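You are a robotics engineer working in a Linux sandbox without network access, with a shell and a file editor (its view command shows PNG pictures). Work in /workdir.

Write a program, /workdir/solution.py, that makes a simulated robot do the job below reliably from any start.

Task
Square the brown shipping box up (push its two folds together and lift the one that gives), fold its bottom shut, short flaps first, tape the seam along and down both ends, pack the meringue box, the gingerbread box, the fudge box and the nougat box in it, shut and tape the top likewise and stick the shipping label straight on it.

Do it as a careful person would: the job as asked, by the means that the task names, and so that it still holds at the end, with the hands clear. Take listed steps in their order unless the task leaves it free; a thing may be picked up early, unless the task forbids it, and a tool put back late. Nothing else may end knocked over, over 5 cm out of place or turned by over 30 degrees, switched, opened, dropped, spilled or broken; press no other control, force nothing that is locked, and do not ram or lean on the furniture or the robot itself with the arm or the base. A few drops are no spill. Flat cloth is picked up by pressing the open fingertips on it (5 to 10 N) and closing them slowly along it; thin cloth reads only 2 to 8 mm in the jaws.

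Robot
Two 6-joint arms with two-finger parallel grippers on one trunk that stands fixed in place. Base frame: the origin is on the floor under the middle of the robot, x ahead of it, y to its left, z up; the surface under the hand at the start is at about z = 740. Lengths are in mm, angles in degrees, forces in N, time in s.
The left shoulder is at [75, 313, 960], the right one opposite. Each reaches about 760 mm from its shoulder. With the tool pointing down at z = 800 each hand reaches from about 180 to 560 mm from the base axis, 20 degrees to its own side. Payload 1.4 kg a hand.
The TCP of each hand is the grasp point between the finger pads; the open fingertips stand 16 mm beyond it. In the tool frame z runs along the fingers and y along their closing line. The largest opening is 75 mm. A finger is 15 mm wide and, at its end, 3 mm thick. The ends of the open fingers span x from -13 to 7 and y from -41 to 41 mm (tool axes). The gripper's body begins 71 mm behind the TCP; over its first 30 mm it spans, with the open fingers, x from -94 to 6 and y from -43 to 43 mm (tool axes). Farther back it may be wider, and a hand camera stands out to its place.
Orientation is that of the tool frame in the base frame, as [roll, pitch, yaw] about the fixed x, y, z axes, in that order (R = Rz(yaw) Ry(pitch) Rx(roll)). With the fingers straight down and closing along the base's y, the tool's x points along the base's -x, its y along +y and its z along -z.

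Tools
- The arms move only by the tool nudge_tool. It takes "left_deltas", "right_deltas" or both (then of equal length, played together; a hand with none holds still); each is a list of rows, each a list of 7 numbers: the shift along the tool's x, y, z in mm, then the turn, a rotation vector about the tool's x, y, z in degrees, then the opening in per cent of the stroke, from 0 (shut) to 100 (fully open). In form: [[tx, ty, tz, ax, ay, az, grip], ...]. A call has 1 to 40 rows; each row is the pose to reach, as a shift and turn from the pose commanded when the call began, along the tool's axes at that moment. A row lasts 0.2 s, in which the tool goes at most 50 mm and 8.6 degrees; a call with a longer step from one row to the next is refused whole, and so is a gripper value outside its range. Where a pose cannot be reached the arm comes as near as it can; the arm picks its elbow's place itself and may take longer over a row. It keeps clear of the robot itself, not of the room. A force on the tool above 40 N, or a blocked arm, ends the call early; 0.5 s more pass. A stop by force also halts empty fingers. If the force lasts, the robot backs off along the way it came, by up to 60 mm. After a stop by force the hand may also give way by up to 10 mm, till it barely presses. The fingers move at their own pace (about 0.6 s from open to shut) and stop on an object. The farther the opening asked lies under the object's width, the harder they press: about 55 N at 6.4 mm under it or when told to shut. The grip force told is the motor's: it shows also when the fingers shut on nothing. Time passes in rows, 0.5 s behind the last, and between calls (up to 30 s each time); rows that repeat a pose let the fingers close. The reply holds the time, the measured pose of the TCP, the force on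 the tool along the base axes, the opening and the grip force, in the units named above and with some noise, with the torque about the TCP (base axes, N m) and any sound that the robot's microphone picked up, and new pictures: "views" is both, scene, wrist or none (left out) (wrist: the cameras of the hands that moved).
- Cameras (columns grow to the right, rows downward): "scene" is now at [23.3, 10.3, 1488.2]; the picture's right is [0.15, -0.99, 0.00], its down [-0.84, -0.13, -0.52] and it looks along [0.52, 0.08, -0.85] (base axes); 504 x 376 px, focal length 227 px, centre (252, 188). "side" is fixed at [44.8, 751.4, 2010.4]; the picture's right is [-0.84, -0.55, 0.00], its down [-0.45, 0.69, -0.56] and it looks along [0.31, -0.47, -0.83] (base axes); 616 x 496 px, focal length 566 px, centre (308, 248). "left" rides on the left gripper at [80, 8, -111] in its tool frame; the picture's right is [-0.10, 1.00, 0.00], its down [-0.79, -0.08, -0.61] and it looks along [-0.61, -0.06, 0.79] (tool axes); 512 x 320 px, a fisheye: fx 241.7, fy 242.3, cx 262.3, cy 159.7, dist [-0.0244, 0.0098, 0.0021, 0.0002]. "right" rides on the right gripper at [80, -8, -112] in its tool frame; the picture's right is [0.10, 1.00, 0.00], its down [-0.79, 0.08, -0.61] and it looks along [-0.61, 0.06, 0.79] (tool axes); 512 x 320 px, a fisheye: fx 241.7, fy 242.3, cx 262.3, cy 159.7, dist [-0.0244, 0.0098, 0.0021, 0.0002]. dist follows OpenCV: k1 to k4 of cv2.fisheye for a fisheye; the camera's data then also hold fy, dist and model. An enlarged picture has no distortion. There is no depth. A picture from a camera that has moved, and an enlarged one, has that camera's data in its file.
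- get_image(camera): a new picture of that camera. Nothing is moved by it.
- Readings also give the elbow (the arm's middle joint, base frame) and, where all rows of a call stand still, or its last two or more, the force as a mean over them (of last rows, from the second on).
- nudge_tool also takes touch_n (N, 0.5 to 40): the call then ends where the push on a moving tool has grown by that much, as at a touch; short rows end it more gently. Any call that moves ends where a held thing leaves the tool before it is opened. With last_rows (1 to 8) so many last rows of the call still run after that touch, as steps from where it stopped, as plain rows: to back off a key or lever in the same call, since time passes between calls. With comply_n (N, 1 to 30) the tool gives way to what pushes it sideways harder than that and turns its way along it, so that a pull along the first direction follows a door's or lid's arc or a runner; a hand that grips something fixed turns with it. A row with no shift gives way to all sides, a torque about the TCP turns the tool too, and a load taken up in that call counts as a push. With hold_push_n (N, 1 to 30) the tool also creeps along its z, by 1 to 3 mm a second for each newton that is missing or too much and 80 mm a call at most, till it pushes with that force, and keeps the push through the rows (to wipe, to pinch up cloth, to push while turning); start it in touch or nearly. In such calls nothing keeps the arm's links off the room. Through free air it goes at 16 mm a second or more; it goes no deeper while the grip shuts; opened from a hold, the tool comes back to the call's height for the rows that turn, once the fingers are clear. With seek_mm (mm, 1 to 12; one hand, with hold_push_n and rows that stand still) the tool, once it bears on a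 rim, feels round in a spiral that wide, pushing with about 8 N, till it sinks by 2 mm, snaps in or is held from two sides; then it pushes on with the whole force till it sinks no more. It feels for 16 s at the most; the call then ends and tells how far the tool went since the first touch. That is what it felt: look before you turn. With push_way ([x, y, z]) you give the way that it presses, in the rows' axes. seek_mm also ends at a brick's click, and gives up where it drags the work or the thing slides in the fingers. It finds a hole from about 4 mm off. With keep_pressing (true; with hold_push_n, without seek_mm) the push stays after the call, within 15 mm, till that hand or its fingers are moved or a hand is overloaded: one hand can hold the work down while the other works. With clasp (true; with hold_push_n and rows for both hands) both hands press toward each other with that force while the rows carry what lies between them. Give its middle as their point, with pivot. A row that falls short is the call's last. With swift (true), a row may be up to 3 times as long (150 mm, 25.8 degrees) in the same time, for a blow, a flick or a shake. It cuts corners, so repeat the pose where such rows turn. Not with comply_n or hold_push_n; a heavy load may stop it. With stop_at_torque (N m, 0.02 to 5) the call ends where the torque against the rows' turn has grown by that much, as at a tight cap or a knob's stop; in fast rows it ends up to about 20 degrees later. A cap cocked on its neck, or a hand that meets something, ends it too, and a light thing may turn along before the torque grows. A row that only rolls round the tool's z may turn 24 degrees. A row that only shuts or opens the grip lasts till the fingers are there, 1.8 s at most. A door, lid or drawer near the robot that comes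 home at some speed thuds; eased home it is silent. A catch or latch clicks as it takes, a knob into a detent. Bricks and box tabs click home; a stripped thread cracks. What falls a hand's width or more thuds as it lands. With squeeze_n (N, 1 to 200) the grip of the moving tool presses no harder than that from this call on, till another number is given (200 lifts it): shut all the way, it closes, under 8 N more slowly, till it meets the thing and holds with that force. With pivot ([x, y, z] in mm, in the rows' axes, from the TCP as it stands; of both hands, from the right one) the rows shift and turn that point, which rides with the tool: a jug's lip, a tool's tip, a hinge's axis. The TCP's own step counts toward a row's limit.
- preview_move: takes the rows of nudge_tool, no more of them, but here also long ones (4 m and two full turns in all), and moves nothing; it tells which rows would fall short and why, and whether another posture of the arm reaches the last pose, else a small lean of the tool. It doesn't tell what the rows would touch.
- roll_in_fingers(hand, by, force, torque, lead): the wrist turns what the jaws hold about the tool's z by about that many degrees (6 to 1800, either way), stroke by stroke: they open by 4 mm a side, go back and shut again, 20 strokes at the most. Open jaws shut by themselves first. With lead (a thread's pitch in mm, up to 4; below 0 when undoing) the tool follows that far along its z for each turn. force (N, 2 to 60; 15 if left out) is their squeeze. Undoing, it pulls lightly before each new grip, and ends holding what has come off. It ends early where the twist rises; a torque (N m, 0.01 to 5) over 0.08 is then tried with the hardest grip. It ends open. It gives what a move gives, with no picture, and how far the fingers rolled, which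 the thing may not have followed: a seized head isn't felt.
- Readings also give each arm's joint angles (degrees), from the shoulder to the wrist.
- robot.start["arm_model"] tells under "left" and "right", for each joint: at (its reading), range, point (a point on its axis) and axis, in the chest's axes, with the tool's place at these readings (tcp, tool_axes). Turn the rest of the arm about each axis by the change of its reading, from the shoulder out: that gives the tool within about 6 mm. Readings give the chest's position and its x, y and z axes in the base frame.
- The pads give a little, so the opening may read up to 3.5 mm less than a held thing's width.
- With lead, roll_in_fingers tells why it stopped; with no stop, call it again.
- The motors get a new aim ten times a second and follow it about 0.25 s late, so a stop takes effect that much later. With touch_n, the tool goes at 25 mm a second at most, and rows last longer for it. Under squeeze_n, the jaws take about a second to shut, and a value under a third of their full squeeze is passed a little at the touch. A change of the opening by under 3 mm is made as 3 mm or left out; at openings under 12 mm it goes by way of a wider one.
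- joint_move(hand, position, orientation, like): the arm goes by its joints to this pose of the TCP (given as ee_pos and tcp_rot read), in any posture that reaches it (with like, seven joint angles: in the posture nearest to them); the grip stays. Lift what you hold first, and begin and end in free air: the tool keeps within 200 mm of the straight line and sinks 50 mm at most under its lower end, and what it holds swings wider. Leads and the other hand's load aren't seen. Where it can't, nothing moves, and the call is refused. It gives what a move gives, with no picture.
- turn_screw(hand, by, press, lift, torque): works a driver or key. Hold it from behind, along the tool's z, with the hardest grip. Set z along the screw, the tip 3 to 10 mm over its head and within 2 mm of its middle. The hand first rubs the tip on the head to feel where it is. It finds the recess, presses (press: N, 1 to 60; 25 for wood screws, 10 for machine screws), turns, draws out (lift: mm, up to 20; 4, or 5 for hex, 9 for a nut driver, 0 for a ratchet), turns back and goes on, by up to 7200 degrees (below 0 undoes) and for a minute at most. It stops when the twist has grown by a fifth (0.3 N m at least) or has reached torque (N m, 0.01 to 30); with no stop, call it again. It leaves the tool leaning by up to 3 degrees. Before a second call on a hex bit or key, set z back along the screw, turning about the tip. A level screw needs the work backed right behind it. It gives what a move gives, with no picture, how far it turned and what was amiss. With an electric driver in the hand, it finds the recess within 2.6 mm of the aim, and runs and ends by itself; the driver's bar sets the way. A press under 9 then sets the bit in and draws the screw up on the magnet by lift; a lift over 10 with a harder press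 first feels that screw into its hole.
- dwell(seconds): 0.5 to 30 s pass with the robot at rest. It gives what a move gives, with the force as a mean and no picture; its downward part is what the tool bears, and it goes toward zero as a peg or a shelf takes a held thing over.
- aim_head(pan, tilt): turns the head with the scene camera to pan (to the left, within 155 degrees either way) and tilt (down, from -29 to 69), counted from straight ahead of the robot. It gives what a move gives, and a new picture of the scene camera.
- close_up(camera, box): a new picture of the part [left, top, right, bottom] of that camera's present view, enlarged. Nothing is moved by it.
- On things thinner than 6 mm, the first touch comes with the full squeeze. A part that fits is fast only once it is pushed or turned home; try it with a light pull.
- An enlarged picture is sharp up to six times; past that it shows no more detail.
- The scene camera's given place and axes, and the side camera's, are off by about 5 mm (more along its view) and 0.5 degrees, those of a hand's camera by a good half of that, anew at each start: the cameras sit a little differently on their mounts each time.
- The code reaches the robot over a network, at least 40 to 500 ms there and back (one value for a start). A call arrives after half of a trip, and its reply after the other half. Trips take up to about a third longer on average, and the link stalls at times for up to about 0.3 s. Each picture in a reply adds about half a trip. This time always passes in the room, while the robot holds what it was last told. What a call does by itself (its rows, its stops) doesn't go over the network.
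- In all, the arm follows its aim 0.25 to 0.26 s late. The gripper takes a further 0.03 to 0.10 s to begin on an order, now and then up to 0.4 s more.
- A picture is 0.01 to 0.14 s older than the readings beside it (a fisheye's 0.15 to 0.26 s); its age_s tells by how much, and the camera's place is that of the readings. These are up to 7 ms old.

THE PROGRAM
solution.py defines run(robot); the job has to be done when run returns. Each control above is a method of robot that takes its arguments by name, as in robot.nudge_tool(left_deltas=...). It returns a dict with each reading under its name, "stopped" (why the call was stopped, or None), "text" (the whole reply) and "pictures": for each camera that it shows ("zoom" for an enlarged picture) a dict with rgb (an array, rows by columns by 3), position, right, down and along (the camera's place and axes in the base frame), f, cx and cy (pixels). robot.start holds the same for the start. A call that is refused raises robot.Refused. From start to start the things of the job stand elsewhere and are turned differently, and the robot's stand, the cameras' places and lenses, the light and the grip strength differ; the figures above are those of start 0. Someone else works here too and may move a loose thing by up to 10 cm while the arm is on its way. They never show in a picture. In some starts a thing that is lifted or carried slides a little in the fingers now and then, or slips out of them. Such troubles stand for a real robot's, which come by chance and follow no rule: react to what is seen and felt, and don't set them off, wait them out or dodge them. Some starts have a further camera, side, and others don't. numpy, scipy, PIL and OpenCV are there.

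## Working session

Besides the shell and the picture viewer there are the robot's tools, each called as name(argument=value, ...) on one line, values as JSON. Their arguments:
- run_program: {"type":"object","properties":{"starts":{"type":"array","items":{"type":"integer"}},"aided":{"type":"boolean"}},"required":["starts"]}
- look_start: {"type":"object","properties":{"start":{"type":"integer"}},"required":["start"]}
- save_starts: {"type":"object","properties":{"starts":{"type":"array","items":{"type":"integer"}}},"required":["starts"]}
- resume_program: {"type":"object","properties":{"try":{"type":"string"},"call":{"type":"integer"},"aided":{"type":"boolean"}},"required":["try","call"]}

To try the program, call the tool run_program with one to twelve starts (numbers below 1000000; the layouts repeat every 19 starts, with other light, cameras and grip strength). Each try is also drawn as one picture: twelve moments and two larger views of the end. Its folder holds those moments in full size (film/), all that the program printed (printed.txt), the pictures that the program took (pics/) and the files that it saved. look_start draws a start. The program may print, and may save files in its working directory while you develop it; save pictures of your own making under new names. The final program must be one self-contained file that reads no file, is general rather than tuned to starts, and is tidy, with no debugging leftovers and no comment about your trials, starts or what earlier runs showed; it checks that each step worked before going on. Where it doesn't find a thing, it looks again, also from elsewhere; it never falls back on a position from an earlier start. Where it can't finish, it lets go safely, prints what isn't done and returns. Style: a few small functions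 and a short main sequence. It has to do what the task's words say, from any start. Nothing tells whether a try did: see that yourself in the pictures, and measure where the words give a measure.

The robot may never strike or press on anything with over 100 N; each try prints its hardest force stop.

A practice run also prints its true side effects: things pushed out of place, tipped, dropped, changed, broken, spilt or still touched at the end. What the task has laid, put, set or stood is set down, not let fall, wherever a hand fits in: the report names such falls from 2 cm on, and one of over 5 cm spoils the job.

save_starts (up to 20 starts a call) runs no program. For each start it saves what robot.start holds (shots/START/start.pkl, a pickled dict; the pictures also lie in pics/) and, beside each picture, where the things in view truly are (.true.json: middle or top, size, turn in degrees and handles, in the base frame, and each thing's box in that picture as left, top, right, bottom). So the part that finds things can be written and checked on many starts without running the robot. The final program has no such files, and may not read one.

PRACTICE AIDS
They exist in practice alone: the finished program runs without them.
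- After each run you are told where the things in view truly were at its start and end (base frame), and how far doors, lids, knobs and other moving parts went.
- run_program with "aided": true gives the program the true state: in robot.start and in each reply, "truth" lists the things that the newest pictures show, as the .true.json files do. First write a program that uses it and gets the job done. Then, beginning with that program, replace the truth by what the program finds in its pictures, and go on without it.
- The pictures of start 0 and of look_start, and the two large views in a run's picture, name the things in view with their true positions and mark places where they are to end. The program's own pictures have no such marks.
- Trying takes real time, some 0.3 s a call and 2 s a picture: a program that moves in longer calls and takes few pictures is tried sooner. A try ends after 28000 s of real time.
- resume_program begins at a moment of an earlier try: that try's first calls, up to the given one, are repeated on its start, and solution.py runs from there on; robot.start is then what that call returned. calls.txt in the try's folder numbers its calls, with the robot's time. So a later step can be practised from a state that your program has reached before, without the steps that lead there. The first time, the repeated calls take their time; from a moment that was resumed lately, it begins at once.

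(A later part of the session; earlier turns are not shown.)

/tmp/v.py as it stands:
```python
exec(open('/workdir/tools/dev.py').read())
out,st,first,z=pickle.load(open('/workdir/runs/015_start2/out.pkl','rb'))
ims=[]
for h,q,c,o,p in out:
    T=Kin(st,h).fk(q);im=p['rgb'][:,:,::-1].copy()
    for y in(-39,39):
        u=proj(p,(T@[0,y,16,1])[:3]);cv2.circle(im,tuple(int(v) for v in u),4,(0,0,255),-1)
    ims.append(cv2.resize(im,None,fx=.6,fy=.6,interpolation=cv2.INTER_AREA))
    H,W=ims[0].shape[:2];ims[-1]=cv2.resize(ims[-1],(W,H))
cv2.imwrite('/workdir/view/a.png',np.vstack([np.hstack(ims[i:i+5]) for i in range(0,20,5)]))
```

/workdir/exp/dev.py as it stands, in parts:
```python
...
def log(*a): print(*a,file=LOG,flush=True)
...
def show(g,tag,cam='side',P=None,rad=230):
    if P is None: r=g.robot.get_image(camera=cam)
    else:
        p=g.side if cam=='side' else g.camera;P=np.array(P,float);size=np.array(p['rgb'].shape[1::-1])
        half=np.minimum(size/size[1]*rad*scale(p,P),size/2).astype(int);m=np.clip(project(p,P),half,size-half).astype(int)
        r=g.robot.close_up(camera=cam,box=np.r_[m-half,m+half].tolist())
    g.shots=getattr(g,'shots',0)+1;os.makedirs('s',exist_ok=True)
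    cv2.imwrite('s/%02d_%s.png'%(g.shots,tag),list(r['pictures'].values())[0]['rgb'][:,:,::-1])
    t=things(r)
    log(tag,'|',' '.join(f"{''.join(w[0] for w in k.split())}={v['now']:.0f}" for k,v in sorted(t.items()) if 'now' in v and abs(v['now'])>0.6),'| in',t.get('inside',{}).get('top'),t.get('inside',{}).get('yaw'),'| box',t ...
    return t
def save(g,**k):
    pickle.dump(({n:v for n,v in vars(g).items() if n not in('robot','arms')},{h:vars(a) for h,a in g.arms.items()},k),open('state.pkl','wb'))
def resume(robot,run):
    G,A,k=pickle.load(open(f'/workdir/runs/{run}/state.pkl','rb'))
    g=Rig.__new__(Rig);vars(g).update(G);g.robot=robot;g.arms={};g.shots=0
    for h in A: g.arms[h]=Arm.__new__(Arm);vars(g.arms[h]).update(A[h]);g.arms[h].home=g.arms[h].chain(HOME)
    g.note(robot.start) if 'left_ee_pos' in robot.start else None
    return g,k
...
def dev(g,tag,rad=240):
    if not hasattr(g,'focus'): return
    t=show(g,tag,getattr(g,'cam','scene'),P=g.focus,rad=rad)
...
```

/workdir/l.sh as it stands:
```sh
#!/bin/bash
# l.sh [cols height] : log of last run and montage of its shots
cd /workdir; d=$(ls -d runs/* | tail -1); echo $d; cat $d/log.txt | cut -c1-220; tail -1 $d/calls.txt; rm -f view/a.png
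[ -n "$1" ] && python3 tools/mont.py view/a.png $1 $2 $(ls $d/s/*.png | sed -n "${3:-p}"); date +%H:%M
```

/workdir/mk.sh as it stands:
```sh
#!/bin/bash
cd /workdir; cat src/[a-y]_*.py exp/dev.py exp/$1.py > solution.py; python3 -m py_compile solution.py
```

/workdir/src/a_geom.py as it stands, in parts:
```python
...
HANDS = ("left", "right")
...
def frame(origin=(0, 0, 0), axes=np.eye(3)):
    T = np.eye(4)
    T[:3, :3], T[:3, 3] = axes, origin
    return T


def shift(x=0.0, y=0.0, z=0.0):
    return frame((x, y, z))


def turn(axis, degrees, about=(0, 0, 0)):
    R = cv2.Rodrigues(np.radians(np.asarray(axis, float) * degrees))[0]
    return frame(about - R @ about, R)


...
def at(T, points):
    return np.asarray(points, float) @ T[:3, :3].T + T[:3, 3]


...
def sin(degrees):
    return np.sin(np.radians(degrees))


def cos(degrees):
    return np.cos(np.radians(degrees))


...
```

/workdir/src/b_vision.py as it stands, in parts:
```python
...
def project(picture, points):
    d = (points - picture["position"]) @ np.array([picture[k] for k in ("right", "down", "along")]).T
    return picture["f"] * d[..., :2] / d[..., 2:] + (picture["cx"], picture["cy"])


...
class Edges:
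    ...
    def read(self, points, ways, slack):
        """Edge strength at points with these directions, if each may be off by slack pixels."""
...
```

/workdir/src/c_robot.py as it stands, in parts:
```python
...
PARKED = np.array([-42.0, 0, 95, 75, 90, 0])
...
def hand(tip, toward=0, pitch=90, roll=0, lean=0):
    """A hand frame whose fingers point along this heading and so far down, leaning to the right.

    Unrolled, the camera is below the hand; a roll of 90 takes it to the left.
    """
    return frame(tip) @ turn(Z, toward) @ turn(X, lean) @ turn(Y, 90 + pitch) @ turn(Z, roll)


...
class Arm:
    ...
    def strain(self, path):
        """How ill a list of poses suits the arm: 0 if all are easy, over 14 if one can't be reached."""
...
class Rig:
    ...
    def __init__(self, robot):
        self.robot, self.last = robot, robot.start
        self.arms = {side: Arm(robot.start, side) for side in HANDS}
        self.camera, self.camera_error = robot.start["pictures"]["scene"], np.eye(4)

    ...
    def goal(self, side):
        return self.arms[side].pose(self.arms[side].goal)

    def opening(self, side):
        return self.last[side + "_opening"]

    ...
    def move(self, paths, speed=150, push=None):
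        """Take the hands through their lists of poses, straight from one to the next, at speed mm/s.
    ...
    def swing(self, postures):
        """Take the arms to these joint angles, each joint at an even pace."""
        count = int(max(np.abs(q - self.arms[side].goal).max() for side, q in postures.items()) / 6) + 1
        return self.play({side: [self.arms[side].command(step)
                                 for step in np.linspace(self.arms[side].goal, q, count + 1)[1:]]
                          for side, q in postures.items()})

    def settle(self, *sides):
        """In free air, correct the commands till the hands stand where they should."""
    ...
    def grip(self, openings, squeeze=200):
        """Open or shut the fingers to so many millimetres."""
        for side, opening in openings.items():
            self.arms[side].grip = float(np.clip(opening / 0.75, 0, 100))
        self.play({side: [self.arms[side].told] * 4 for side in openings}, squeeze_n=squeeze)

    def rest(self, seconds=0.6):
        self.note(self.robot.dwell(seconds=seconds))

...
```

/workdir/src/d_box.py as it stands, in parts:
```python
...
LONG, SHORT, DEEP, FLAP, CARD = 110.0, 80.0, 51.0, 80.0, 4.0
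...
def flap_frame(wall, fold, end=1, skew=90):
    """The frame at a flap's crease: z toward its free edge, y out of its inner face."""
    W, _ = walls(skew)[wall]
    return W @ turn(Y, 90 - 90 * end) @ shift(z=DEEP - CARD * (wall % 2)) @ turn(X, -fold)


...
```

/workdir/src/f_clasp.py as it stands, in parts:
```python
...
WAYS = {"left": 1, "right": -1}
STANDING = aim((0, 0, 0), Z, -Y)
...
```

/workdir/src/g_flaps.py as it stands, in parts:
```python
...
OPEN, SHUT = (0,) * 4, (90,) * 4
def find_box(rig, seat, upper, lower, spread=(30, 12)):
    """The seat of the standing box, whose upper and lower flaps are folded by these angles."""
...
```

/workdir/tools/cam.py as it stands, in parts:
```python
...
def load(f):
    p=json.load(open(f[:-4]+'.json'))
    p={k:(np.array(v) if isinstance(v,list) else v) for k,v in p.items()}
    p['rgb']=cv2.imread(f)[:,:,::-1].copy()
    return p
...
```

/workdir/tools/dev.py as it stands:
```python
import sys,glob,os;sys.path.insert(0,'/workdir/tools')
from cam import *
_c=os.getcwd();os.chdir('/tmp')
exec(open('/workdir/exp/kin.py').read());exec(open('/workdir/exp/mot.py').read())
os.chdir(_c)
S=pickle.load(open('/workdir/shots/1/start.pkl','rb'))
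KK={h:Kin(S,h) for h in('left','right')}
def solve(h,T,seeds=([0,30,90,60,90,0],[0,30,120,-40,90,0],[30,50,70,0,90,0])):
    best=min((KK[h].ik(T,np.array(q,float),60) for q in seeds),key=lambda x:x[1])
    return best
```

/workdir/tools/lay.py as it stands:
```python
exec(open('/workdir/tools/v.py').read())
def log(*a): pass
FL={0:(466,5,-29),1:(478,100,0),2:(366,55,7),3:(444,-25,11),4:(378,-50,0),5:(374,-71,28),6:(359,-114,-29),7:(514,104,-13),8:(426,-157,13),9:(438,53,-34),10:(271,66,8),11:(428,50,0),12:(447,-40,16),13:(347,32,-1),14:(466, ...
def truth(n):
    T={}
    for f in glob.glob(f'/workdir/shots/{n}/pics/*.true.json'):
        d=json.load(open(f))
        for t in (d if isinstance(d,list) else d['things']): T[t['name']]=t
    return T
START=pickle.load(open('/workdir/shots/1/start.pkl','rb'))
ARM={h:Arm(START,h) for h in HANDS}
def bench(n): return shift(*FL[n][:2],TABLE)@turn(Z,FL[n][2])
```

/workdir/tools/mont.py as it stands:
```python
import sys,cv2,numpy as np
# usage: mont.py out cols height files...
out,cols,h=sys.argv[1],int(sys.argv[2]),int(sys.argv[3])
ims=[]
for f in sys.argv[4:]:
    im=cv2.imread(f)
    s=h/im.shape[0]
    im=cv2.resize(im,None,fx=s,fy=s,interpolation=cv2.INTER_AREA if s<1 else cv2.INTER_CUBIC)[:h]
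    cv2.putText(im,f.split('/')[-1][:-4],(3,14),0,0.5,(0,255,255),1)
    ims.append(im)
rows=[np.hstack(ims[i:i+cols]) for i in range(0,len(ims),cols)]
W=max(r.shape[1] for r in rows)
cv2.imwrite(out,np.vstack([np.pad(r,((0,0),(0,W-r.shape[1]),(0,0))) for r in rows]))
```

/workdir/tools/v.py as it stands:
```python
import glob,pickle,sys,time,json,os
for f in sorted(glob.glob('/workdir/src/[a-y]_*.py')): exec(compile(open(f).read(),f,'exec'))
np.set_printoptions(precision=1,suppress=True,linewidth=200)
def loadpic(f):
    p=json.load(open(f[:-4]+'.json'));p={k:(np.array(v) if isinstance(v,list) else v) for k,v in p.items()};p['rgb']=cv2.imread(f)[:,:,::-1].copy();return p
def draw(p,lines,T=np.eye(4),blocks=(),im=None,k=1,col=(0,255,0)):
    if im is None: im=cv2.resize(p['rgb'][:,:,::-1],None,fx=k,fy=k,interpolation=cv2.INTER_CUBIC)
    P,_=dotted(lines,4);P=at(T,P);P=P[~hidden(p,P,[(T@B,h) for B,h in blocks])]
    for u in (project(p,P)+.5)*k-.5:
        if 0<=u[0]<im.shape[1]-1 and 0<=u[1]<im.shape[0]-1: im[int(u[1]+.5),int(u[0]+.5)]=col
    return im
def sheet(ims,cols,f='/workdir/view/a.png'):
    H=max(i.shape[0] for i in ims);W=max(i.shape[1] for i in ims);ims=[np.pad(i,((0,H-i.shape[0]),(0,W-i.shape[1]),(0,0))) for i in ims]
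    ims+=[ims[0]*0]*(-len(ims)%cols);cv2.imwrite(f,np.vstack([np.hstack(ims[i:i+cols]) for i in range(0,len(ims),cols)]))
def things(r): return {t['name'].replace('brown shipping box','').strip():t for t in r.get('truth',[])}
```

resume_program(try="048_start1", call=214, aided=true)

```text
start 1: the program ran to its end; ended at 561 s after 30 calls; force stops 0; side effects: none; picture: runs/050_start1/film.png
truly, at the start (base frame, mm): meringue box middle [409.0, 337.0, 761.0], turned -169.0 degrees; brown shipping box inside top [433.0, 180.0, 823.0], turned -90.0 degrees; gingerbread box middle [401.0, 509.0, 757.0], turned -46.0 degrees; fudge box middle [491.0, -370.0, 755.0], turned 93.0 degrees; nougat box middle [379.0, -408.0, 754.0], turned 130.0 degrees; shipping label middle [583.0, 400.0, 815.0], turned -90.0 degrees; short toadstool stem middle [448.0, -570.0, 777.0], turned -90.0 degrees; tall toadstool stem middle [498.0, -620.0, 788.0], turned -90.0 degrees; chocolate fir middle [548.0, -570.0, 795.0], turned -90.0 degrees; red tape gun middle [486.0, -204.0, 769.0], turned -2.0 degrees; short toadstool stem middle [448.0, -670.0, 777.0], turned -90.0 degrees; chocolate fir middle [548.0, -620.0, 795.0], turned -90.0 degrees; cake pillar middle [598.0, -570.0, 801.0], turned -90.0 degrees; drying block middle [523.0, -645.0, 754.0], turned -90.0 degrees; chocolate fir middle [548.0, -670.0, 795.0], turned -90.0 degrees; cake pillar middle [598.0, -620.0, 801.0], turned -90.0 degrees
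truly, at the end (base frame, mm): brown shipping box middle [403.0, -22.0, 871.0], turned -70.0 degrees; meringue box middle [409.0, 338.0, 761.0], turned -168.0 degrees; brown shipping box inside top [480.0, 5.0, 916.0], turned -70.0 degrees; gingerbread box middle [401.0, 509.0, 757.0], turned -46.0 degrees; fudge box middle [491.0, -370.0, 755.0], turned 93.0 degrees; nougat box middle [379.0, -408.0, 754.0], turned 130.0 degrees; shipping label middle [583.0, 400.0, 815.0], turned -90.0 degrees; brown shipping box left bottom flap middle [456.0, 74.0, 925.0], turned to 80.8 degrees (shut 90.0, open 0.0); brown shipping box right bottom flap middle [503.0, -62.0, 925.0], turned to 80.8 degrees (shut 90.0, open 0.0); brown shipping box front bottom flap middle [404.0, -22.0, 963.0], turned to 1.3 degrees (shut 90.0, open 0.0); brown shipping box left wall middle [442.0, 112.0, 871.0], turned to 90.9 degrees (shut 90.0, open 0.0); brown shipping box right wall middle [517.0, -99.0, 871.0], turned to 90.9 degrees (shut 90.0, open 0.0); brown shipping box back bottom flap middle [556.0, 35.0, 963.0], turned to 0.4 degrees (shut 90.0, open 0.0); brown shipping box back wall middle [556.0, 35.0, 871.0], turned to 89.1 degrees (shut 90.0, open 0.0); brown shipping box left top flap middle [442.0, 112.0, 784.0], turned to 0.0 degrees (shut 90.0, open 0.0); brown shipping box right top flap middle [517.0, -99.0, 784.0], turned to 0.4 degrees (shut 90.0, open 0.0)
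truly, parts that move: brown shipping box left bottom flap turns from 90 (shut) to 0 (open) degrees: 80.8 at the start, 80.8 to 132.9 on the way, 80.8 at the end; brown shipping box right bottom flap turns from 90 (shut) to 0 (open) degrees: 80.9 at the start, 80.8 to 107.1 on the way, 80.8 at the end; brown shipping box front bottom flap turns from 90 (shut) to 0 (open) degrees: 0.5 at the start, 0.5 to 2.6 on the way, 1.3 at the end; brown shipping box left wall turns from 90 (shut) to 0 (open) degrees: 89.9 at the start, 89.8 to 90.9 on the way, 90.9 at the end; brown shipping box back bottom flap turns from 90 (shut) to 0 (open) degrees: 0.4 at the start, 0.4 to 0.4 on the way, 0.4 at the end; brown shipping box right wall turns from 90 (shut) to 0 (open) degrees: 89.9 at the start, 89.8 to 90.9 on the way, 90.9 at the end; brown shipping box back wall turns from 90 (shut) to 0 (open) degrees: 90.1 at the start, 89.1 to 90.2 on the way, 89.1 at the end; brown shipping box left top flap turns from 90 (shut) to 0 (open) degrees: 0 at the start, 0 to 0 on the way, 0 at the end
```

```bash
cd /workdir && ./l.sh
```

```text
runs/050_start1
UNREACH 1 right 4 [18.  48.7 13.7 97.4 71.2 12.6]
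UNREACH 2 right 20 [20.  50.  13.7 95.3 69.8 11.7]
UNREACH 3 right 38 [21.7 51.3 13.7 93.2 68.3 10.5]
by | bw=90 lbf=81 lw=90 rbf=81 rw=90 | in [478.0, 6.0, 916.0] -70.0 | box [401.0, -21.0, 871.0] 90 | tips [448.   55.8 947.4] [482.7 -47.7 944.3]
down | bw=90 fbf=1 lbf=131 lw=90 rbf=107 rw=90 | in [479.0, 2.0, 919.0] -70.0 | box [402.0, -25.0, 874.0] 90 | tips [448.3  59.5 883.5] [487.9 -50.2 899.2]
held | bw=90 fbf=2 lbf=132 lw=90 rbf=107 rw=90 | in [479.0, 3.0, 918.0] -70.0 | box [402.0, -24.0, 873.0] 90 | tips [447.4  61.2 880.3] [487.1 -49.6 898.1]
up | bw=90 fbf=1 lbf=81 lw=90 rbf=81 rw=90 | in [478.0, 6.0, 916.0] -70.0 | box [401.0, -22.0, 871.0] 90 | tips [449.2  52.7 946.8] [482.6 -45.7 942.5]
later | bw=90 fbf=1 lbf=81 lw=90 rbf=81 rw=90 | in [478.0, 6.0, 916.0] -70.0 | box [401.0, -22.0, 871.0] 90 | tips [449.6  53.  949.3] [482.7 -46.3 945.3]
down | bw=90 fbf=2 lbf=132 lw=90 rbf=106 rw=90 | in [480.0, 2.0, 919.0] -70.0 | box [403.0, -25.0, 874.0] 90 | tips [447.5  59.3 882.5] [486.9 -48.5 899.2]
held | bw=89 fbf=2 lbf=132 lw=91 rbf=107 rw=91 | in [480.0, 3.0, 918.0] -70.0 | box [403.0, -24.0, 873.0] 90 | tips [447.7  61.  880.5] [486.6 -48.8 898.2]
held | bw=89 fbf=3 lbf=133 lw=91 rbf=107 rw=91 | in [480.0, 4.0, 917.0] -70.0 | box [403.0, -23.0, 872.0] 90 | tips [448.   63.  878.3] [485.6 -48.1 897.2]
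up | bw=89 fbf=1 lbf=81 lw=91 rbf=81 rw=91 | in [480.0, 5.0, 916.0] -70.0 | box [403.0, -22.0, 871.0] 90 | tips [449.8  52.9 945.6] [483.9 -44.5 945. ]
later | bw=89 fbf=1 lbf=81 lw=91 rbf=81 rw=91 | in [480.0, 5.0, 916.0] -70.0 | box [403.0, -22.0, 871.0] 90 | tips [448.8  54.1 947.6] [483.  -45.6 944.7]
244 560.4 s close_up
09:35
```

```bash
cd /workdir
cat > /tmp/s1.py <<'E'
exec(open('/workdir/tools/lay.py').read())
def gun(S,s,z,e): return S@frame((s,0,z),np.array([[-cos(e),0,-sin(e)],[-sin(e),0,cos(e)],[0,1,0]]).T)@shift(-229,34,0)
KEY=[(-132,-55,95),(-126,12,95),(-60,12,70),(122,12,35),(126,-55,35),(126,-55,55)]
a=ARM['right'];res=[]
import itertools
for g in (0,15,30,45,55):
  G=hand((20,0,-10),0,90-g,0)
  best=[]
  for sig in range(-180,180,15):
    for x in range(280,600,40):
      for y in range(-300,200,50):
        S=shift(x,y,925)@turn(Z,sig)
        st=0
        for k in KEY:
          st=max(st,a.strain(gun(S,*k)@G))
          if st>45: break
        best.append((round(st,1),sig,x,y))
  print(g,sorted(best)[:8])
E
time python3 /tmp/s1.py; ls runs/00[2-9]*/pics | head -60
```

```text
0 [(np.float64(68.5), -150, 320, 50), (np.float64(69.8), 150, 320, -250), (np.float64(70.1), -165, 320, -50), (np.float64(70.2), 165, 360, -200), (np.float64(70.9), -180, 320, -100), (np.float64(70.9), -180, 360, -100), (np.float64(70.9), -180, 400, -100), (np.float64(70.9), -180, 440, -100)]
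15 [(np.float64(45.3), 15, 480, -200), (np.float64(45.3), 75, 400, 50), (np.float64(45.3), 75, 520, 100), (np.float64(45.3), 150, 520, -150), (np.float64(45.4), 60, 560, -50), (np.float64(45.4), 135, 400, -200), (np.float64(45.4), 150, 280, -100), (np.float64(45.5), 135, 520, -250)]
30 [(np.float64(45.0), 45, 520, 50), (np.float64(45.0), 90, 480, 150), (np.float64(45.1), 150, 480, 0), (np.float64(45.2), 0, 440, -250), (np.float64(45.4), 105, 400, -250), (np.float64(45.4), 135, 400, -100), (np.float64(45.6), 45, 440, 0), (np.float64(45.6), 60, 560, -150)]
45 [(np.float64(45.0), 120, 480, -300), (np.float64(45.1), 45, 520, -300), (np.float64(45.1), 165, 320, 150), (np.float64(45.2), -15, 480, -300), (np.float64(45.2), 135, 360, -50), (np.float64(45.3), 120, 480, -150), (np.float64(45.4), 0, 400, -200), (np.float64(45.4), 105, 480, -250)]
55 [(np.float64(45.1), 135, 360, -150), (np.float64(45.1), 150, 320, 50), (np.float64(45.2), 75, 520, -50), (np.float64(45.2), 120, 280, -100), (np.float64(45.4), 90, 440, -300), (np.float64(45.5), 120, 320, -100), (np.float64(45.6), 45, 400, -250), (np.float64(45.6), 75, 320, -50)]
runs/002_start1/pics:
000_left.json
000_left.png
000_right.json
000_right.png
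000_scene.json
000_scene.png
000_side.json
000_side.png
001_zoom.json
001_zoom.png
002_zoom.json
002_zoom.png
003_zoom.json
003_zoom.png
004_zoom.json
004_zoom.png
005_zoom.json
005_zoom.png
006_zoom.json
006_zoom.png
007_zoom.json
007_zoom.png

runs/003_start1/pics:
000_left.json
000_left.png
000_right.json
000_right.png
000_scene.json
000_scene.png
000_side.json
000_side.png
004_right.json
004_right.png
007_right.json
007_right.png
010_right.json
010_right.png
011_zoom.json
011_zoom.png

runs/004_start1/pics:
000_left.json
000_left.png
000_right.json
000_right.png
000_scene.json
000_scene.png
000_side.json
000_side.png
001_scene.json
001_scene.png
002_zoom.json
002_zoom.png
003_side.json
003_side.png
004_zoom.json
004_zoom.png
007_right.json
real	0m3.359s
user	0m2.826s
sys	0m0.216s
```

```bash
cd /workdir && cat > /tmp/s2.py <<'E'
exec(open('/workdir/tools/lay.py').read())
ims=[]
for n in range(19):
    s=pickle.load(open(f'/workdir/shots/{n}/start.pkl','rb'))
    p=s['pictures']['side'] if 'side' in s['pictures'] else s['pictures']['scene']
    p={k:(np.array(v) if isinstance(v,list) else v) for k,v in p.items()}
    xs,ys=np.meshgrid(np.arange(850,100,-3.),np.arange(600,-750,-3.),indexing='ij')
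    uv=project(p,np.dstack([xs,ys,xs*0+745])).astype(np.float32)
    im=cv2.remap(p['rgb'][:,:,::-1].copy(),uv[...,0],uv[...,1],cv2.INTER_LINEAR)
    for x in (300,450,600): cv2.line(im,(0,(850-x)//3),(8,(850-x)//3),(0,255,0))
    for x in (300,450,600):
        for y in (300,0,-300,-600): cv2.circle(im,((600-y)//3,(850-x)//3),1,(0,255,0),-1)
    cv2.putText(im,str(n),(12,16),0,.6,(0,255,255),2);ims.append(im)
sheet(ims,4)
E
python3 /tmp/s2.py
```

```text
(no output)
```

View /workdir/view/a.png

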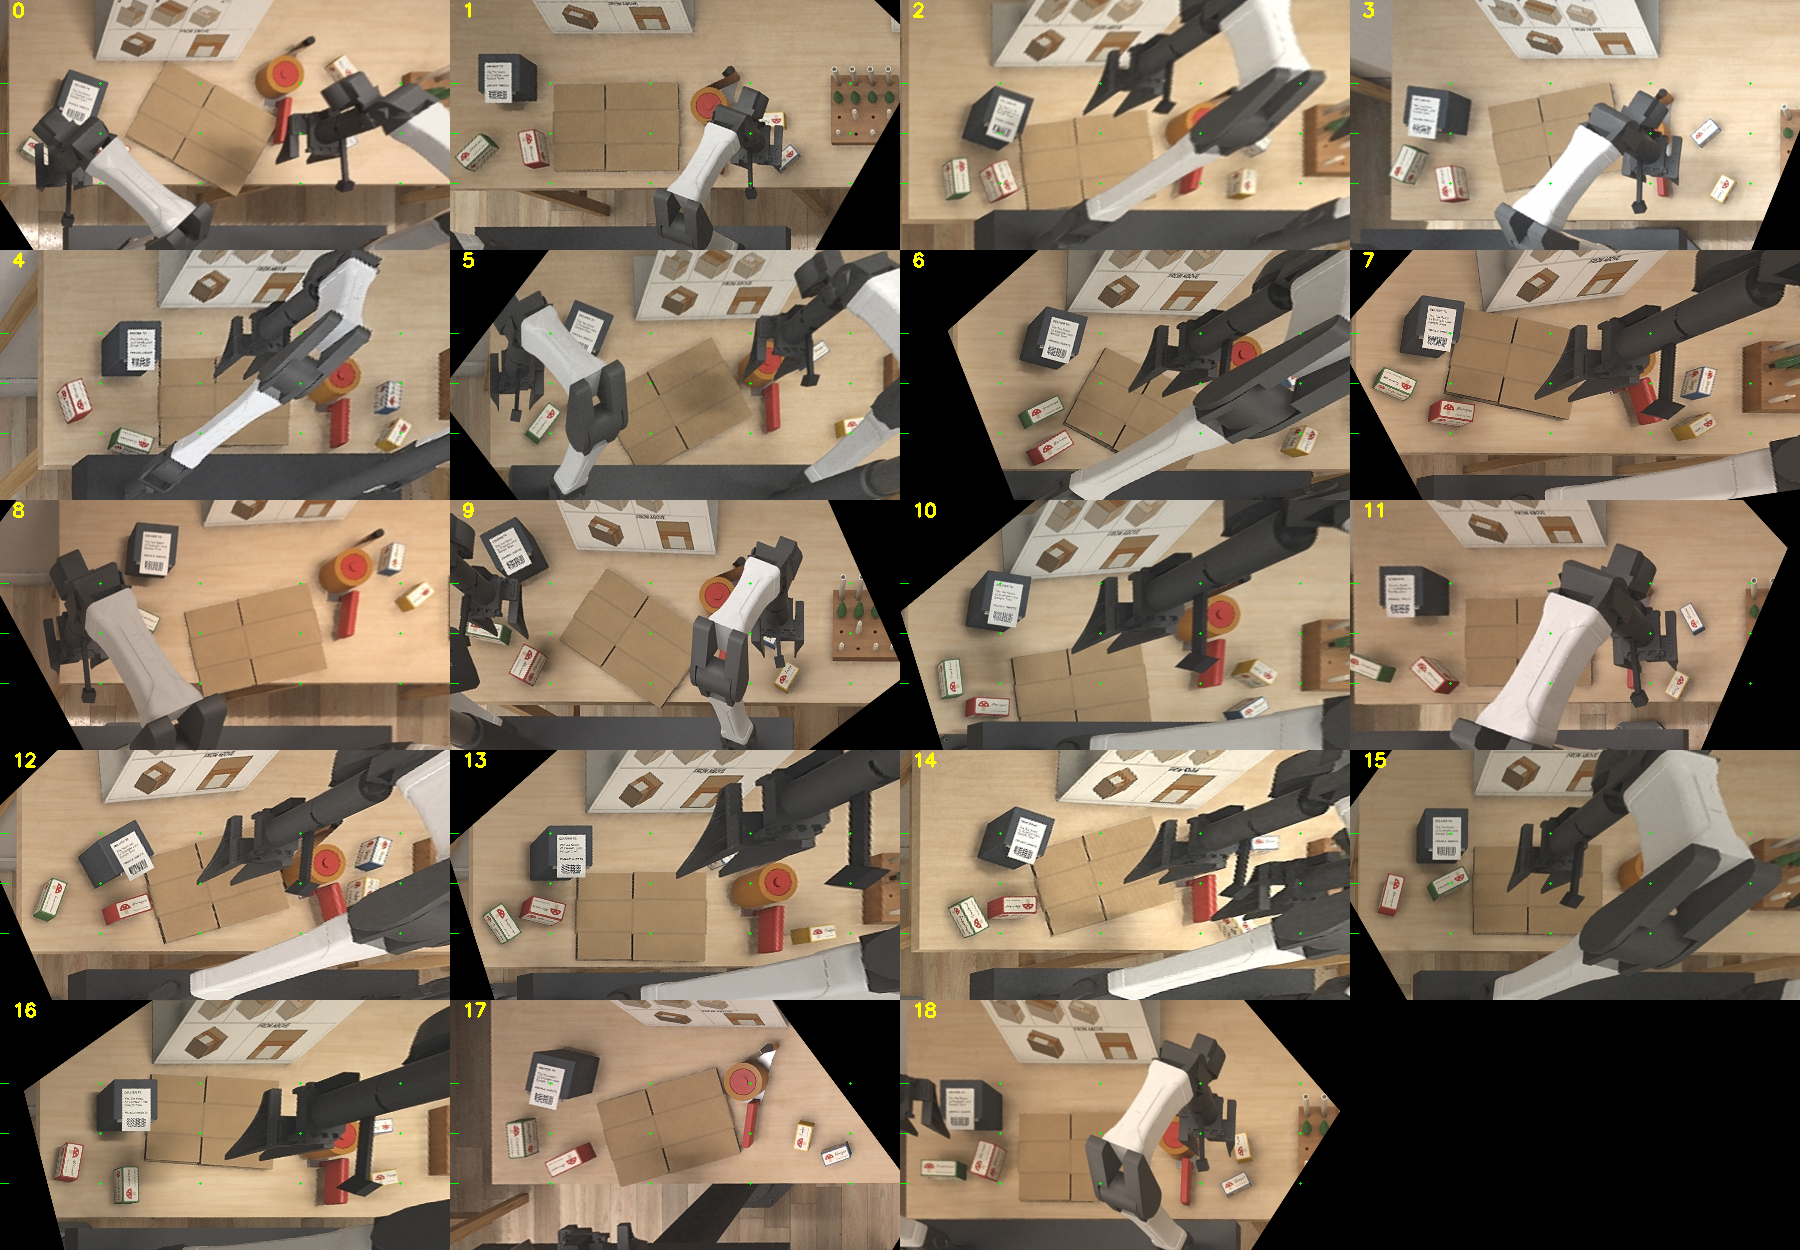

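```bash
cd /workdir && python3 - <<'E'
s=open('exp/dev.py').read()
s=s.replace("""    return t
def save""","""    u=t.get(getattr(g,'watch',None))
    if u: log('     ',{k:v for k,v in u.items() if k in('centre','yaw','tilt','handles','foot_top_z')},'Fr',g.last['right_force'],g.opening('right'))
    new=[k for k in t if 'tape' in k and k!='red tape gun']
    for k in new: log('     ',t[k])
    return t
def save""")
open('exp/dev.py','w').write(s)
E
cat > exp/e24.py <<'E'
def wipe(rig, seat, side, wall, along, attitude, angles):
    def tip(angle,gap=0):
        return frame(at(seat @ STANDING @ flap_frame(wall, angle), (along, -CARD - 2 - gap, np.interp(angle,(0,50),(72,52))))) @ frame(axes=seat[:3, :3]) @ attitude
    rig.move({side:[shift(z=45)@tip(0,18),tip(0,18)]});rig.settle(side);dev(rig,'by')
    rig.move({side:tip(0)},speed=40)
    for a in angles:
        n=(seat@STANDING@flap_frame(wall,a))[:3,1]
        rig.move({side:tip(a)},speed=40,push={side:n*a/25-Z*min(a/30,1)})
        st(rig,side);dev(rig,'f%d'%a)
def run(robot):
    g,k=resume(robot,'048_start1');g.focus=np.array([465,0,930.]);g.cam='scene'
    seat=k['seat']
    g.grip({'left':0,'right':75})
    H=seat@hand((-25,0,DEEP-14),0,65)
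    g.move({'right':[shift(z=130)@H,shift(z=45)@H]});g.settle('right')
    g.move({'right':H},speed=40,push={'right':-1.5*Z});dev(g,'hold')
    wipe(g,seat,'left',2,-70 if (seat@STANDING@flap_frame(2,0))[1,0]<0 else 70,hand((0,0,0),0,85,lean=-45),(15,30,45,60))
    g.move({'right':[shift(z=40)@H,frame(-60*seat[:3,1]+150*Z)@H]},push={'right':np.zeros(3)})
    T=frame(at(seat@STANDING@flap_frame(2,90),(-70 if (seat@STANDING@flap_frame(2,0))[1,0]<0 else 70,-6,52)),g.goal('left')[:3,:3])
    g.move({'left':T},speed=40,push={'left':-6*Z});dev(g,'far')
    g.grip({'right':0})
    wipe(g,seat,'right',0,-60 if (seat@STANDING@flap_frame(0,0))[1,0]>0 else 60,hand((0,0,0),0,65,lean=45),(15,30,45,60,75,90))
    g.move({'right':g.goal('right')},push={'right':-6*Z})
    g.rest(12);dev(g,'held')
    g.move({s:shift(z=70)@g.goal(s) for s in HANDS},speed=50,push=dict.fromkeys(HANDS,np.zeros(3)));dev(g,'up')
    g.move({side: frame(way * 60 * seat[:3, 1] + 80 * Z) @ g.goal(side) for side, way in WAYS.items()})
    g.swing({h:PARKED for h in HANDS});dev(g,'end')
    seat=find_box(g,seat,(54,88,54,88),OPEN);save(g,seat=seat)
E
./mk.sh e24
```

```text
(no output)
```

resume_program(try="048_start1", call=214, aided=true)

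```text
start 1: the program ran to its end; ended at 500 s after 55 calls; force stops 0; side effects: none; picture: runs/051_start1/film.png
truly, at the start (base frame, mm): meringue box middle [409.0, 337.0, 761.0], turned -169.0 degrees; brown shipping box inside top [433.0, 180.0, 823.0], turned -90.0 degrees; gingerbread box middle [401.0, 509.0, 757.0], turned -46.0 degrees; fudge box middle [491.0, -370.0, 755.0], turned 93.0 degrees; nougat box middle [379.0, -408.0, 754.0], turned 130.0 degrees; shipping label middle [583.0, 400.0, 815.0], turned -90.0 degrees; short toadstool stem middle [448.0, -570.0, 777.0], turned -90.0 degrees; tall toadstool stem middle [498.0, -620.0, 788.0], turned -90.0 degrees; chocolate fir middle [548.0, -570.0, 795.0], turned -90.0 degrees; red tape gun middle [486.0, -204.0, 769.0], turned -2.0 degrees; short toadstool stem middle [448.0, -670.0, 777.0], turned -90.0 degrees; chocolate fir middle [548.0, -620.0, 795.0], turned -90.0 degrees; cake pillar middle [598.0, -570.0, 801.0], turned -90.0 degrees; drying block middle [523.0, -645.0, 754.0], turned -90.0 degrees; chocolate fir middle [548.0, -670.0, 795.0], turned -90.0 degrees; cake pillar middle [598.0, -620.0, 801.0], turned -90.0 degrees
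truly, at the end (base frame, mm): brown shipping box middle [363.0, -63.0, 871.0], turned -56.0 degrees; meringue box middle [409.0, 338.0, 761.0], turned -168.0 degrees; brown shipping box inside top [431.0, -18.0, 916.0], turned -56.0 degrees; gingerbread box middle [401.0, 509.0, 757.0], turned -46.0 degrees; fudge box middle [491.0, -370.0, 755.0], turned 93.0 degrees; nougat box middle [379.0, -408.0, 754.0], turned 130.0 degrees; shipping label middle [583.0, 400.0, 815.0], turned -90.0 degrees; short toadstool stem middle [448.0, -570.0, 777.0], turned -90.0 degrees; short toadstool stem middle [448.0, -670.0, 777.0], turned -90.0 degrees; tall toadstool stem middle [498.0, -620.0, 788.0], turned -90.0 degrees; chocolate fir middle [548.0, -570.0, 795.0], turned -90.0 degrees; chocolate fir middle [548.0, -620.0, 795.0], turned -90.0 degrees; drying block middle [523.0, -645.0, 754.0], turned -90.0 degrees; chocolate fir middle [548.0, -670.0, 795.0], turned -90.0 degrees; cake pillar middle [598.0, -570.0, 801.0], turned -90.0 degrees; cake pillar middle [598.0, -620.0, 801.0], turned -90.0 degrees
truly, parts that move: brown shipping box front bottom flap turns from 90 (shut) to 0 (open) degrees: 0.5 at the start, -1.6 to 0.5 on the way, -1.4 at the end; brown shipping box right bottom flap turns from 90 (shut) to 0 (open) degrees: 80.9 at the start, 80.9 to 100.3 on the way, 81.1 at the end; brown shipping box left bottom flap turns from 90 (shut) to 0 (open) degrees: 80.8 at the start, 80.6 to 101.2 on the way, 80.6 at the end; brown shipping box back bottom flap turns from 90 (shut) to 0 (open) degrees: 0.4 at the start, 0.4 to 6.8 on the way, 1.1 at the end; brown shipping box right wall turns from 90 (shut) to 0 (open) degrees: 89.9 at the start, 87.5 to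 89.9 on the way, 87.7 at the end; brown shipping box left wall turns from 90 (shut) to 0 (open) degrees: 89.9 at the start, 87.5 to 89.9 on the way, 87.7 at the end; brown shipping box back wall turns from 90 (shut) to 0 (open) degrees: 90.1 at the start, 90.1 to 92.5 on the way, 92.3 at the end; brown shipping box front top flap turns from 90 (shut) to 0 (open) degrees: 0.9 at the start, 0.5 to 2.4 on the way, 2.4 at the end
```

```bash
cd /workdir && ./l.sh 6 230
```

```text
runs/051_start1
UNREACH 1 right 5 [36.4 50.5 13.7 95.9 99.3 16.8]
UNREACH 2 right 23 [38.3 51.9 13.7 93.9 99.2 15.1]
UNREACH 3 right 6 [38.3 54.4 13.7 91.5 99.2 15.1]
hold | bw=90 ftf=1 lbf=100 lw=90 rbf=100 rw=90 | in [478.0, 6.0, 916.0] -70.0 | box [401.0, -21.0, 871.0] 90 | tips [252.  471.8 999.1] [438.8  -8.6 906.4]
by | bw=90 lbf=100 lw=90 rbf=100 rw=90 | in [478.0, 6.0, 916.0] -70.0 | box [401.0, -21.0, 871.0] 90 | tips [541.9 103.6 996.6] [439.2  -8.3 906.5]
 l goal [508.2  91.9 987.3] is [ 5.6  3.7 -6.9] told [-3.7 -1.  -2.5] F [13.5  0.9  3.5]
f15 | bbf=5 bw=92 ftf=1 lbf=100 lw=88 rbf=100 rw=88 | in [472.0, 8.0, 916.0] -68.0 | box [397.0, -23.0, 871.0] 90 | tips [513.8  95.6 980.4] [439.5  -8.  906.6]
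 l goal [495.4  87.5 977. ] is [12.5  6.9 -0.8] told [-7.5 -0.5 -8.1] F [12.   2.8  3.7]
f30 | bbf=7 bw=92 ftf=2 lbf=101 lw=88 rbf=100 rw=88 | in [469.0, 7.0, 916.0] -67.0 | box [394.0, -25.0, 871.0] 90 | tips [507.9  94.4 976.2] [439.2  -8.3 906. ]
 l goal [486.8  84.5 964.4] is [10.   6.5 -5.2] told [-10.2   0.2 -11.9] F [10.3  2.1  2.2]
f45 | bbf=4 btf=-1 bw=92 ftf=2 lbf=101 lw=88 rbf=100 rw=88 | in [459.0, 2.0, 916.0] -62.0 | box [386.0, -35.0, 871.0] 90 | tips [496.8  91.1 959.2] [439.   -8.8 906. ]
 l goal [479.1  81.9 953.2] is [  5.2   9.1 -15.8] told [-11.6   2.  -16.1] F [11.5  1.6  1.8]
f60 | bbf=2 btf=-2 bw=92 ftf=2 lbf=101 lw=88 rbf=100 rw=88 | in [451.0, -1.0, 916.0] -59.0 | box [381.0, -43.0, 871.0] 90 | tips [484.4  91.1 937.4] [438.7  -9.1 905.9]
far | bbf=1 btf=-1 bw=92 lbf=81 lw=88 rbf=87 rw=88 | in [436.0, -10.0, 916.0] -55.0 | box [369.0, -57.0, 871.0] 90 | tips [458.8  91.  896.9] [ 477.2  -50.3 1058.3]
by | bbf=1 btf=-1 bw=92 fbf=-2 lbf=81 lw=88 rbf=83 rw=88 | in [430.0, -18.0, 916.0] -56.0 | box [362.0, -63.0, 871.0] 90 | tips [458.7  90.2 896.4] [387.5 -87.8 994.1]
 r goal [420.2 -75.6 987.3] is [ 1.1 -2.2  1.4] told [ 9.3  2.  -0.8] F [-8.  -2.2 -2. ]
f15 | bbf=1 btf=-1 bw=92 fbf=-2 lbf=81 lw=88 rbf=83 rw=88 | in [430.0, -18.0, 916.0] -56.0 | box [362.0, -63.0, 871.0] 90 | tips [458.1  90.3 895.8] [421.4 -77.9 988.8]
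 r goal [433.  -71.2 977. ] is [ 2.8 -4.1 -3.3] told [11.1 -0.1 -5.8] F [-9.1 -2.6 -1.3]
f30 | bbf=1 btf=-1 bw=92 fbf=-2 lbf=81 lw=88 rbf=83 rw=88 | in [430.0, -18.0, 916.0] -56.0 | box [362.0, -63.0, 871.0] 90 | tips [457.8  89.6 895.8] [435.8 -75.3 973.7]
 r goal [441.6 -68.3 964.4] is [ 3.2 -5.4 -5.3] told [11.4 -1.2 -9.1] F [-9.7 -3.  -0.9]
f45 | bbf=1 btf=-1 bw=92 fbf=-2 lbf=81 lw=88 rbf=83 rw=88 | in [430.0, -18.0, 916.0] -56.0 | box [362.0, -63.0, 871.0] 90 | tips [457.8  89.6 895.8] [444.9 -73.7 959.1]
 r goal [449.3 -65.7 953.2] is [ 2.9 -6.5 -8.3] told [ 10.   -2.5 -13.5] F [-10.   -3.   -1.9]
f60 | bbf=1 btf=-1 bw=92 fbf=-2 lbf=81 lw=88 rbf=83 rw=88 | in [430.0, -18.0, 916.0] -56.0 | box [362.0, -63.0, 871.0] 90 | tips [457.4  89.7 896. ] [452.2 -72.2 944.9]
 r goal [455.6 -63.5 941.3] is [  0.4  -7.8 -13.1] told [  6.8  -3.9 -18.7] F [-8.  -2.9 -0.2]
f75 | bbf=1 btf=-1 bw=92 fbf=-2 lbf=81 lw=88 rbf=83 rw=88 | in [430.0, -18.0, 916.0] -56.0 | box [362.0, -63.0, 871.0] 90 | tips [457.4  89.7 896.1] [456.  -71.4 928.2]
 r goal [458.7 -62.4 928. ] is [ -2.3  -8.1 -13.6] told [ -6.7  -7.5 -33.1] F [ 0.8 -2.3  4.4]
f90 | bbf=1 btf=-1 bw=92 fbf=-2 lbf=81 lw=88 rbf=94 rw=88 | in [430.0, -18.0, 916.0] -56.0 | box [362.0, -63.0, 871.0] 90 | tips [457.4  89.7 896.1] [456.4 -70.5 914.4]
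held | bbf=1 btf=-1 bw=92 fbf=-1 lbf=81 lw=88 rbf=100 rw=88 | in [430.0, -18.0, 916.0] -56.0 | box [362.0, -63.0, 871.0] 90 | tips [456.6  89.3 895.7] [454.5 -70.2 907.2]
up | bbf=1 btf=-1 bw=92 fbf=-1 lbf=81 lw=88 rbf=81 rw=88 | in [431.0, -18.0, 916.0] -56.0 | box [363.0, -63.0, 871.0] 90 | tips [474.   82.3 986.9] [463.6 -65.4 991.5]
end |  | in [431.0, -18.0, 916.0] -56.0 | box [363.0, -63.0, 871.0] 90 | tips [253.4 472.4 998.2] [ 246.9 -496.2 1002.7]
box 90 [495.1  10.2 871. ] 11.4 0.27
box 86 [449.   -4.7 871. ] 35.0 0.18
box 94 [495.9  10.7 871. ] 7.5 0.26
269 499.6 s close_up
09:41
```

View /workdir/view/a.png

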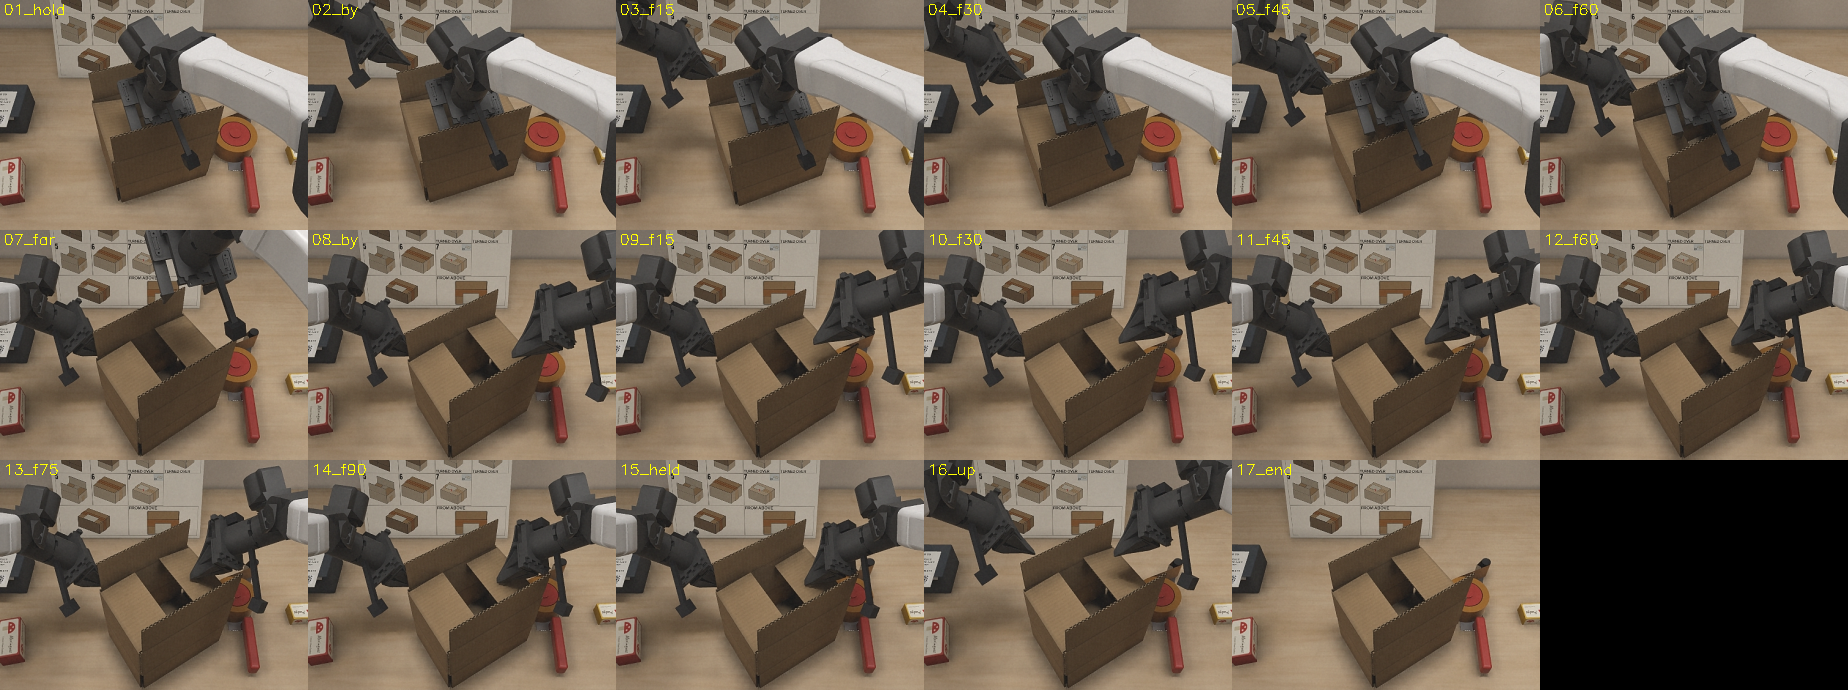

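```bash
cd /workdir && head -9 runs/048_start1/log.txt | cut -c1-150; cat runs/047_start1/log.txt | cut -c1-170 | head -30
```

```text
box 90 [465.1  -0.2 871. ] 20.2 0.39
box 86 [469.6 -12.2 871. ] 18.2 0.36
box 94 [466.1  -1.8 871. ] 17.9 0.47
by | bw=86 lw=94 rw=94 | in [479.0, -2.0, 916.0] -71.0 | box [402.0, -28.0, 871.0] 90 | tips [423.6 125.5 974.7] [ 506.5 -129.1  975.1]
[(array([ 0.2, -0. ,  0.2]), array([ 0.5, -4.4,  1. ])), (array([-0. ,  0. ,  0.7]), array([-2. ,  6. ,  7.2]))]
f10 | bw=87 lbf=4 lw=93 rbf=2 rw=93 | in [480.0, 0.0, 916.0] -72.0 | box [402.0, -26.0, 871.0] 90 | tips [433.1 103.4 975.2] [ 500.8 -108.5  969. ]
[(array([ 0.3, -0.7, -0.1]), array([-1. , -7.6, -0. ])), (array([-0.5,  0.8,  1.5]), array([-5.2, 10. ,  5.6]))]
f20 | bw=87 lbf=11 lw=93 rbf=8 rw=93 | in [482.0, 1.0, 916.0] -72.0 | box [404.0, -25.0, 872.0] 90 | tips [437.7  96.9 974.6] [ 500.8 -102.9  968.9]
[(array([ 0.4, -1.8, -0.8]), array([ -0.6, -10.1,  -0.9])), (array([-1.3,  2.2,  1.7]), array([-6.1, 12.4,  3. ]))]
box 90 [465.3  -0.5 871. ] 20.2 0.39
box 86 [469.8 -12.6 871. ] 18.0 0.37
box 94 [466.   -1.8 871. ] 18.0 0.47
UNREACH 1 right 13 [10.6 54.  13.7 94.8 62.4  1. ]
by | bw=86 lw=94 rw=94 | in [479.0, -2.0, 916.0] -71.0 | box [402.0, -28.0, 871.0] 90 | tips [433.3 128.1 958.1] [ 498.5 -131.4  958.3]
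f0 | bw=87 lw=93 rw=93 | in [479.0, -1.0, 916.0] -71.0 | box [401.0, -27.0, 871.0] 90 | tips [439.3 112.4 964. ] [ 493.3 -114.4  953.3]
f30 | bw=87 lbf=9 lw=93 rbf=5 rw=93 | in [480.0, 0.0, 916.0] -71.0 | box [402.0, -26.0, 871.0] 90 | tips [445.4 104.6 956.6] [ 494.1 -110.3  949.4]
f60 | bw=88 lbf=10 lw=92 rbf=8 rw=92 | in [481.0, 1.0, 916.0] -71.0 | box [403.0, -25.0, 871.0] 90 | tips [447.1 105.6 938.7] [ 497.5 -108.2  938.7]
f90 | bw=94 lbf=3 lw=86 rbf=3 rw=86 | in [479.0, 8.0, 916.0] -71.0 | box [402.0, -19.0, 871.0] 90 | tips [446.3 107.  918.9] [ 501.4 -109.7  920.5]
f115 | bw=96 lbf=2 lw=84 rbf=3 rw=84 | in [485.0, 10.0, 916.0] -71.0 | box [408.0, -17.0, 871.0] 90 | tips [453.7 105.7 919.1] [ 506.9 -110.7  914.6]
f140 | bw=96 lw=84 rbf=2 rw=84 | in [496.0, 14.0, 914.0] -71.0 | box [419.0, -13.0, 870.0] 90 | tips [469.  110.5 918.7] [ 518.1 -106.8  912.3]
held | bw=97 lw=83 rbf=2 rw=83 | in [497.0, 14.0, 914.0] -71.0 | box [420.0, -13.0, 869.0] 90 | tips [470.5 110.1 918.7] [ 519.5 -106.6  912.2]
UNREACH 2 right 19 [11.4 52.9 13.7 95.5 62.7  1.8]
free | bw=107 lbf=1 lw=73 rbf=1 rw=73 | in [486.0, 10.0, 916.0] -60.0 | box [415.0, -31.0, 871.0] 90 | tips [ 438.3  119.6 1049.2] [ 517.3 -119.4 1058. ]
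box 90 [505.3 -16.2 871. ] 11.6 0.33
box 86 [476.2   1.1 871. ] 29.1 0.38
box 94 [508.6 -15.4 871. ] 7.8 0.32
by | bw=107 lbf=1 lw=73 rbf=1 rw=73 | in [486.0, 10.0, 916.0] -60.0 | box [415.0, -31.0, 871.0] 90 | tips [552.7  78.8 982.4] [400.3 -75.9 978.9]
f0 | bw=107 fbf=1 lbf=1 lw=73 rbf=1 rw=73 | in [488.0, 12.0, 916.0] -60.0 | box [417.0, -30.0, 871.0] 90 | tips [538.6  68.5 984.1] [414.9 -68.5 985.6]
f25 | bbf=4 bw=119 fbf=5 lw=61 rw=61 | in [480.0, 30.0, 916.0] -46.0 | box [421.0, -27.0, 871.0] 90 | tips [522.5  63.2 980.2] [433.2 -57.5 975.7]
f50 | bbf=3 bw=138 fbf=4 lbf=-1 lw=42 rw=42 | in [457.0, 52.0, 916.0] -30.0 | box [416.0, -18.0, 871.0] 90 | tips [498.5  56.1 955.7] [450.2 -52.1 957.1]
f70 | bbf=2 bw=146 fbf=2 lbf=-1 lw=34 rw=34 | in [446.0, 61.0, 916.0] -23.0 | box [414.0, -14.0, 871.0] 90 | tips [486.9  50.7 938.1] [462.5 -47.3 937.2]
f92 | bbf=2 bw=150 fbf=2 lbf=-1 lw=30 rw=30 | in [441.0, 64.0, 916.0] -18.0 | box [415.0, -14.0, 871.0] 90 | tips [479.7  48.5 920.3] [469.3 -44.1 917.4]
held | bbf=2 bw=151 fbf=2 lbf=-1 lw=29 rw=29 | in [441.0, 64.0, 916.0] -18.0 | box [416.0, -14.0, 871.0] 90 | tips [480.3  46.6 920.2] [469.6 -43.2 914.5]
UNREACH 3 right 8 [12.5 57.3 13.7 93.8 43.8 -0.5]
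free | bbf=1 bw=122 fbf=1 lbf=-1 lw=58 rw=58 | in [450.0, 82.0, 916.0] -21.0 | box [421.0, 6.0, 871.0] 90 | tips [ 469.7   95.  1104.7] [ 502.8  -92.  1072.3]
end | lbf=-1 | in [450.0, 82.0, 916.0] -21.0 | box [421.0, 6.0, 871.0] 90 | tips [ 255.9  472.4 1006.4] [ 245.6 -493.1  998.3]
```

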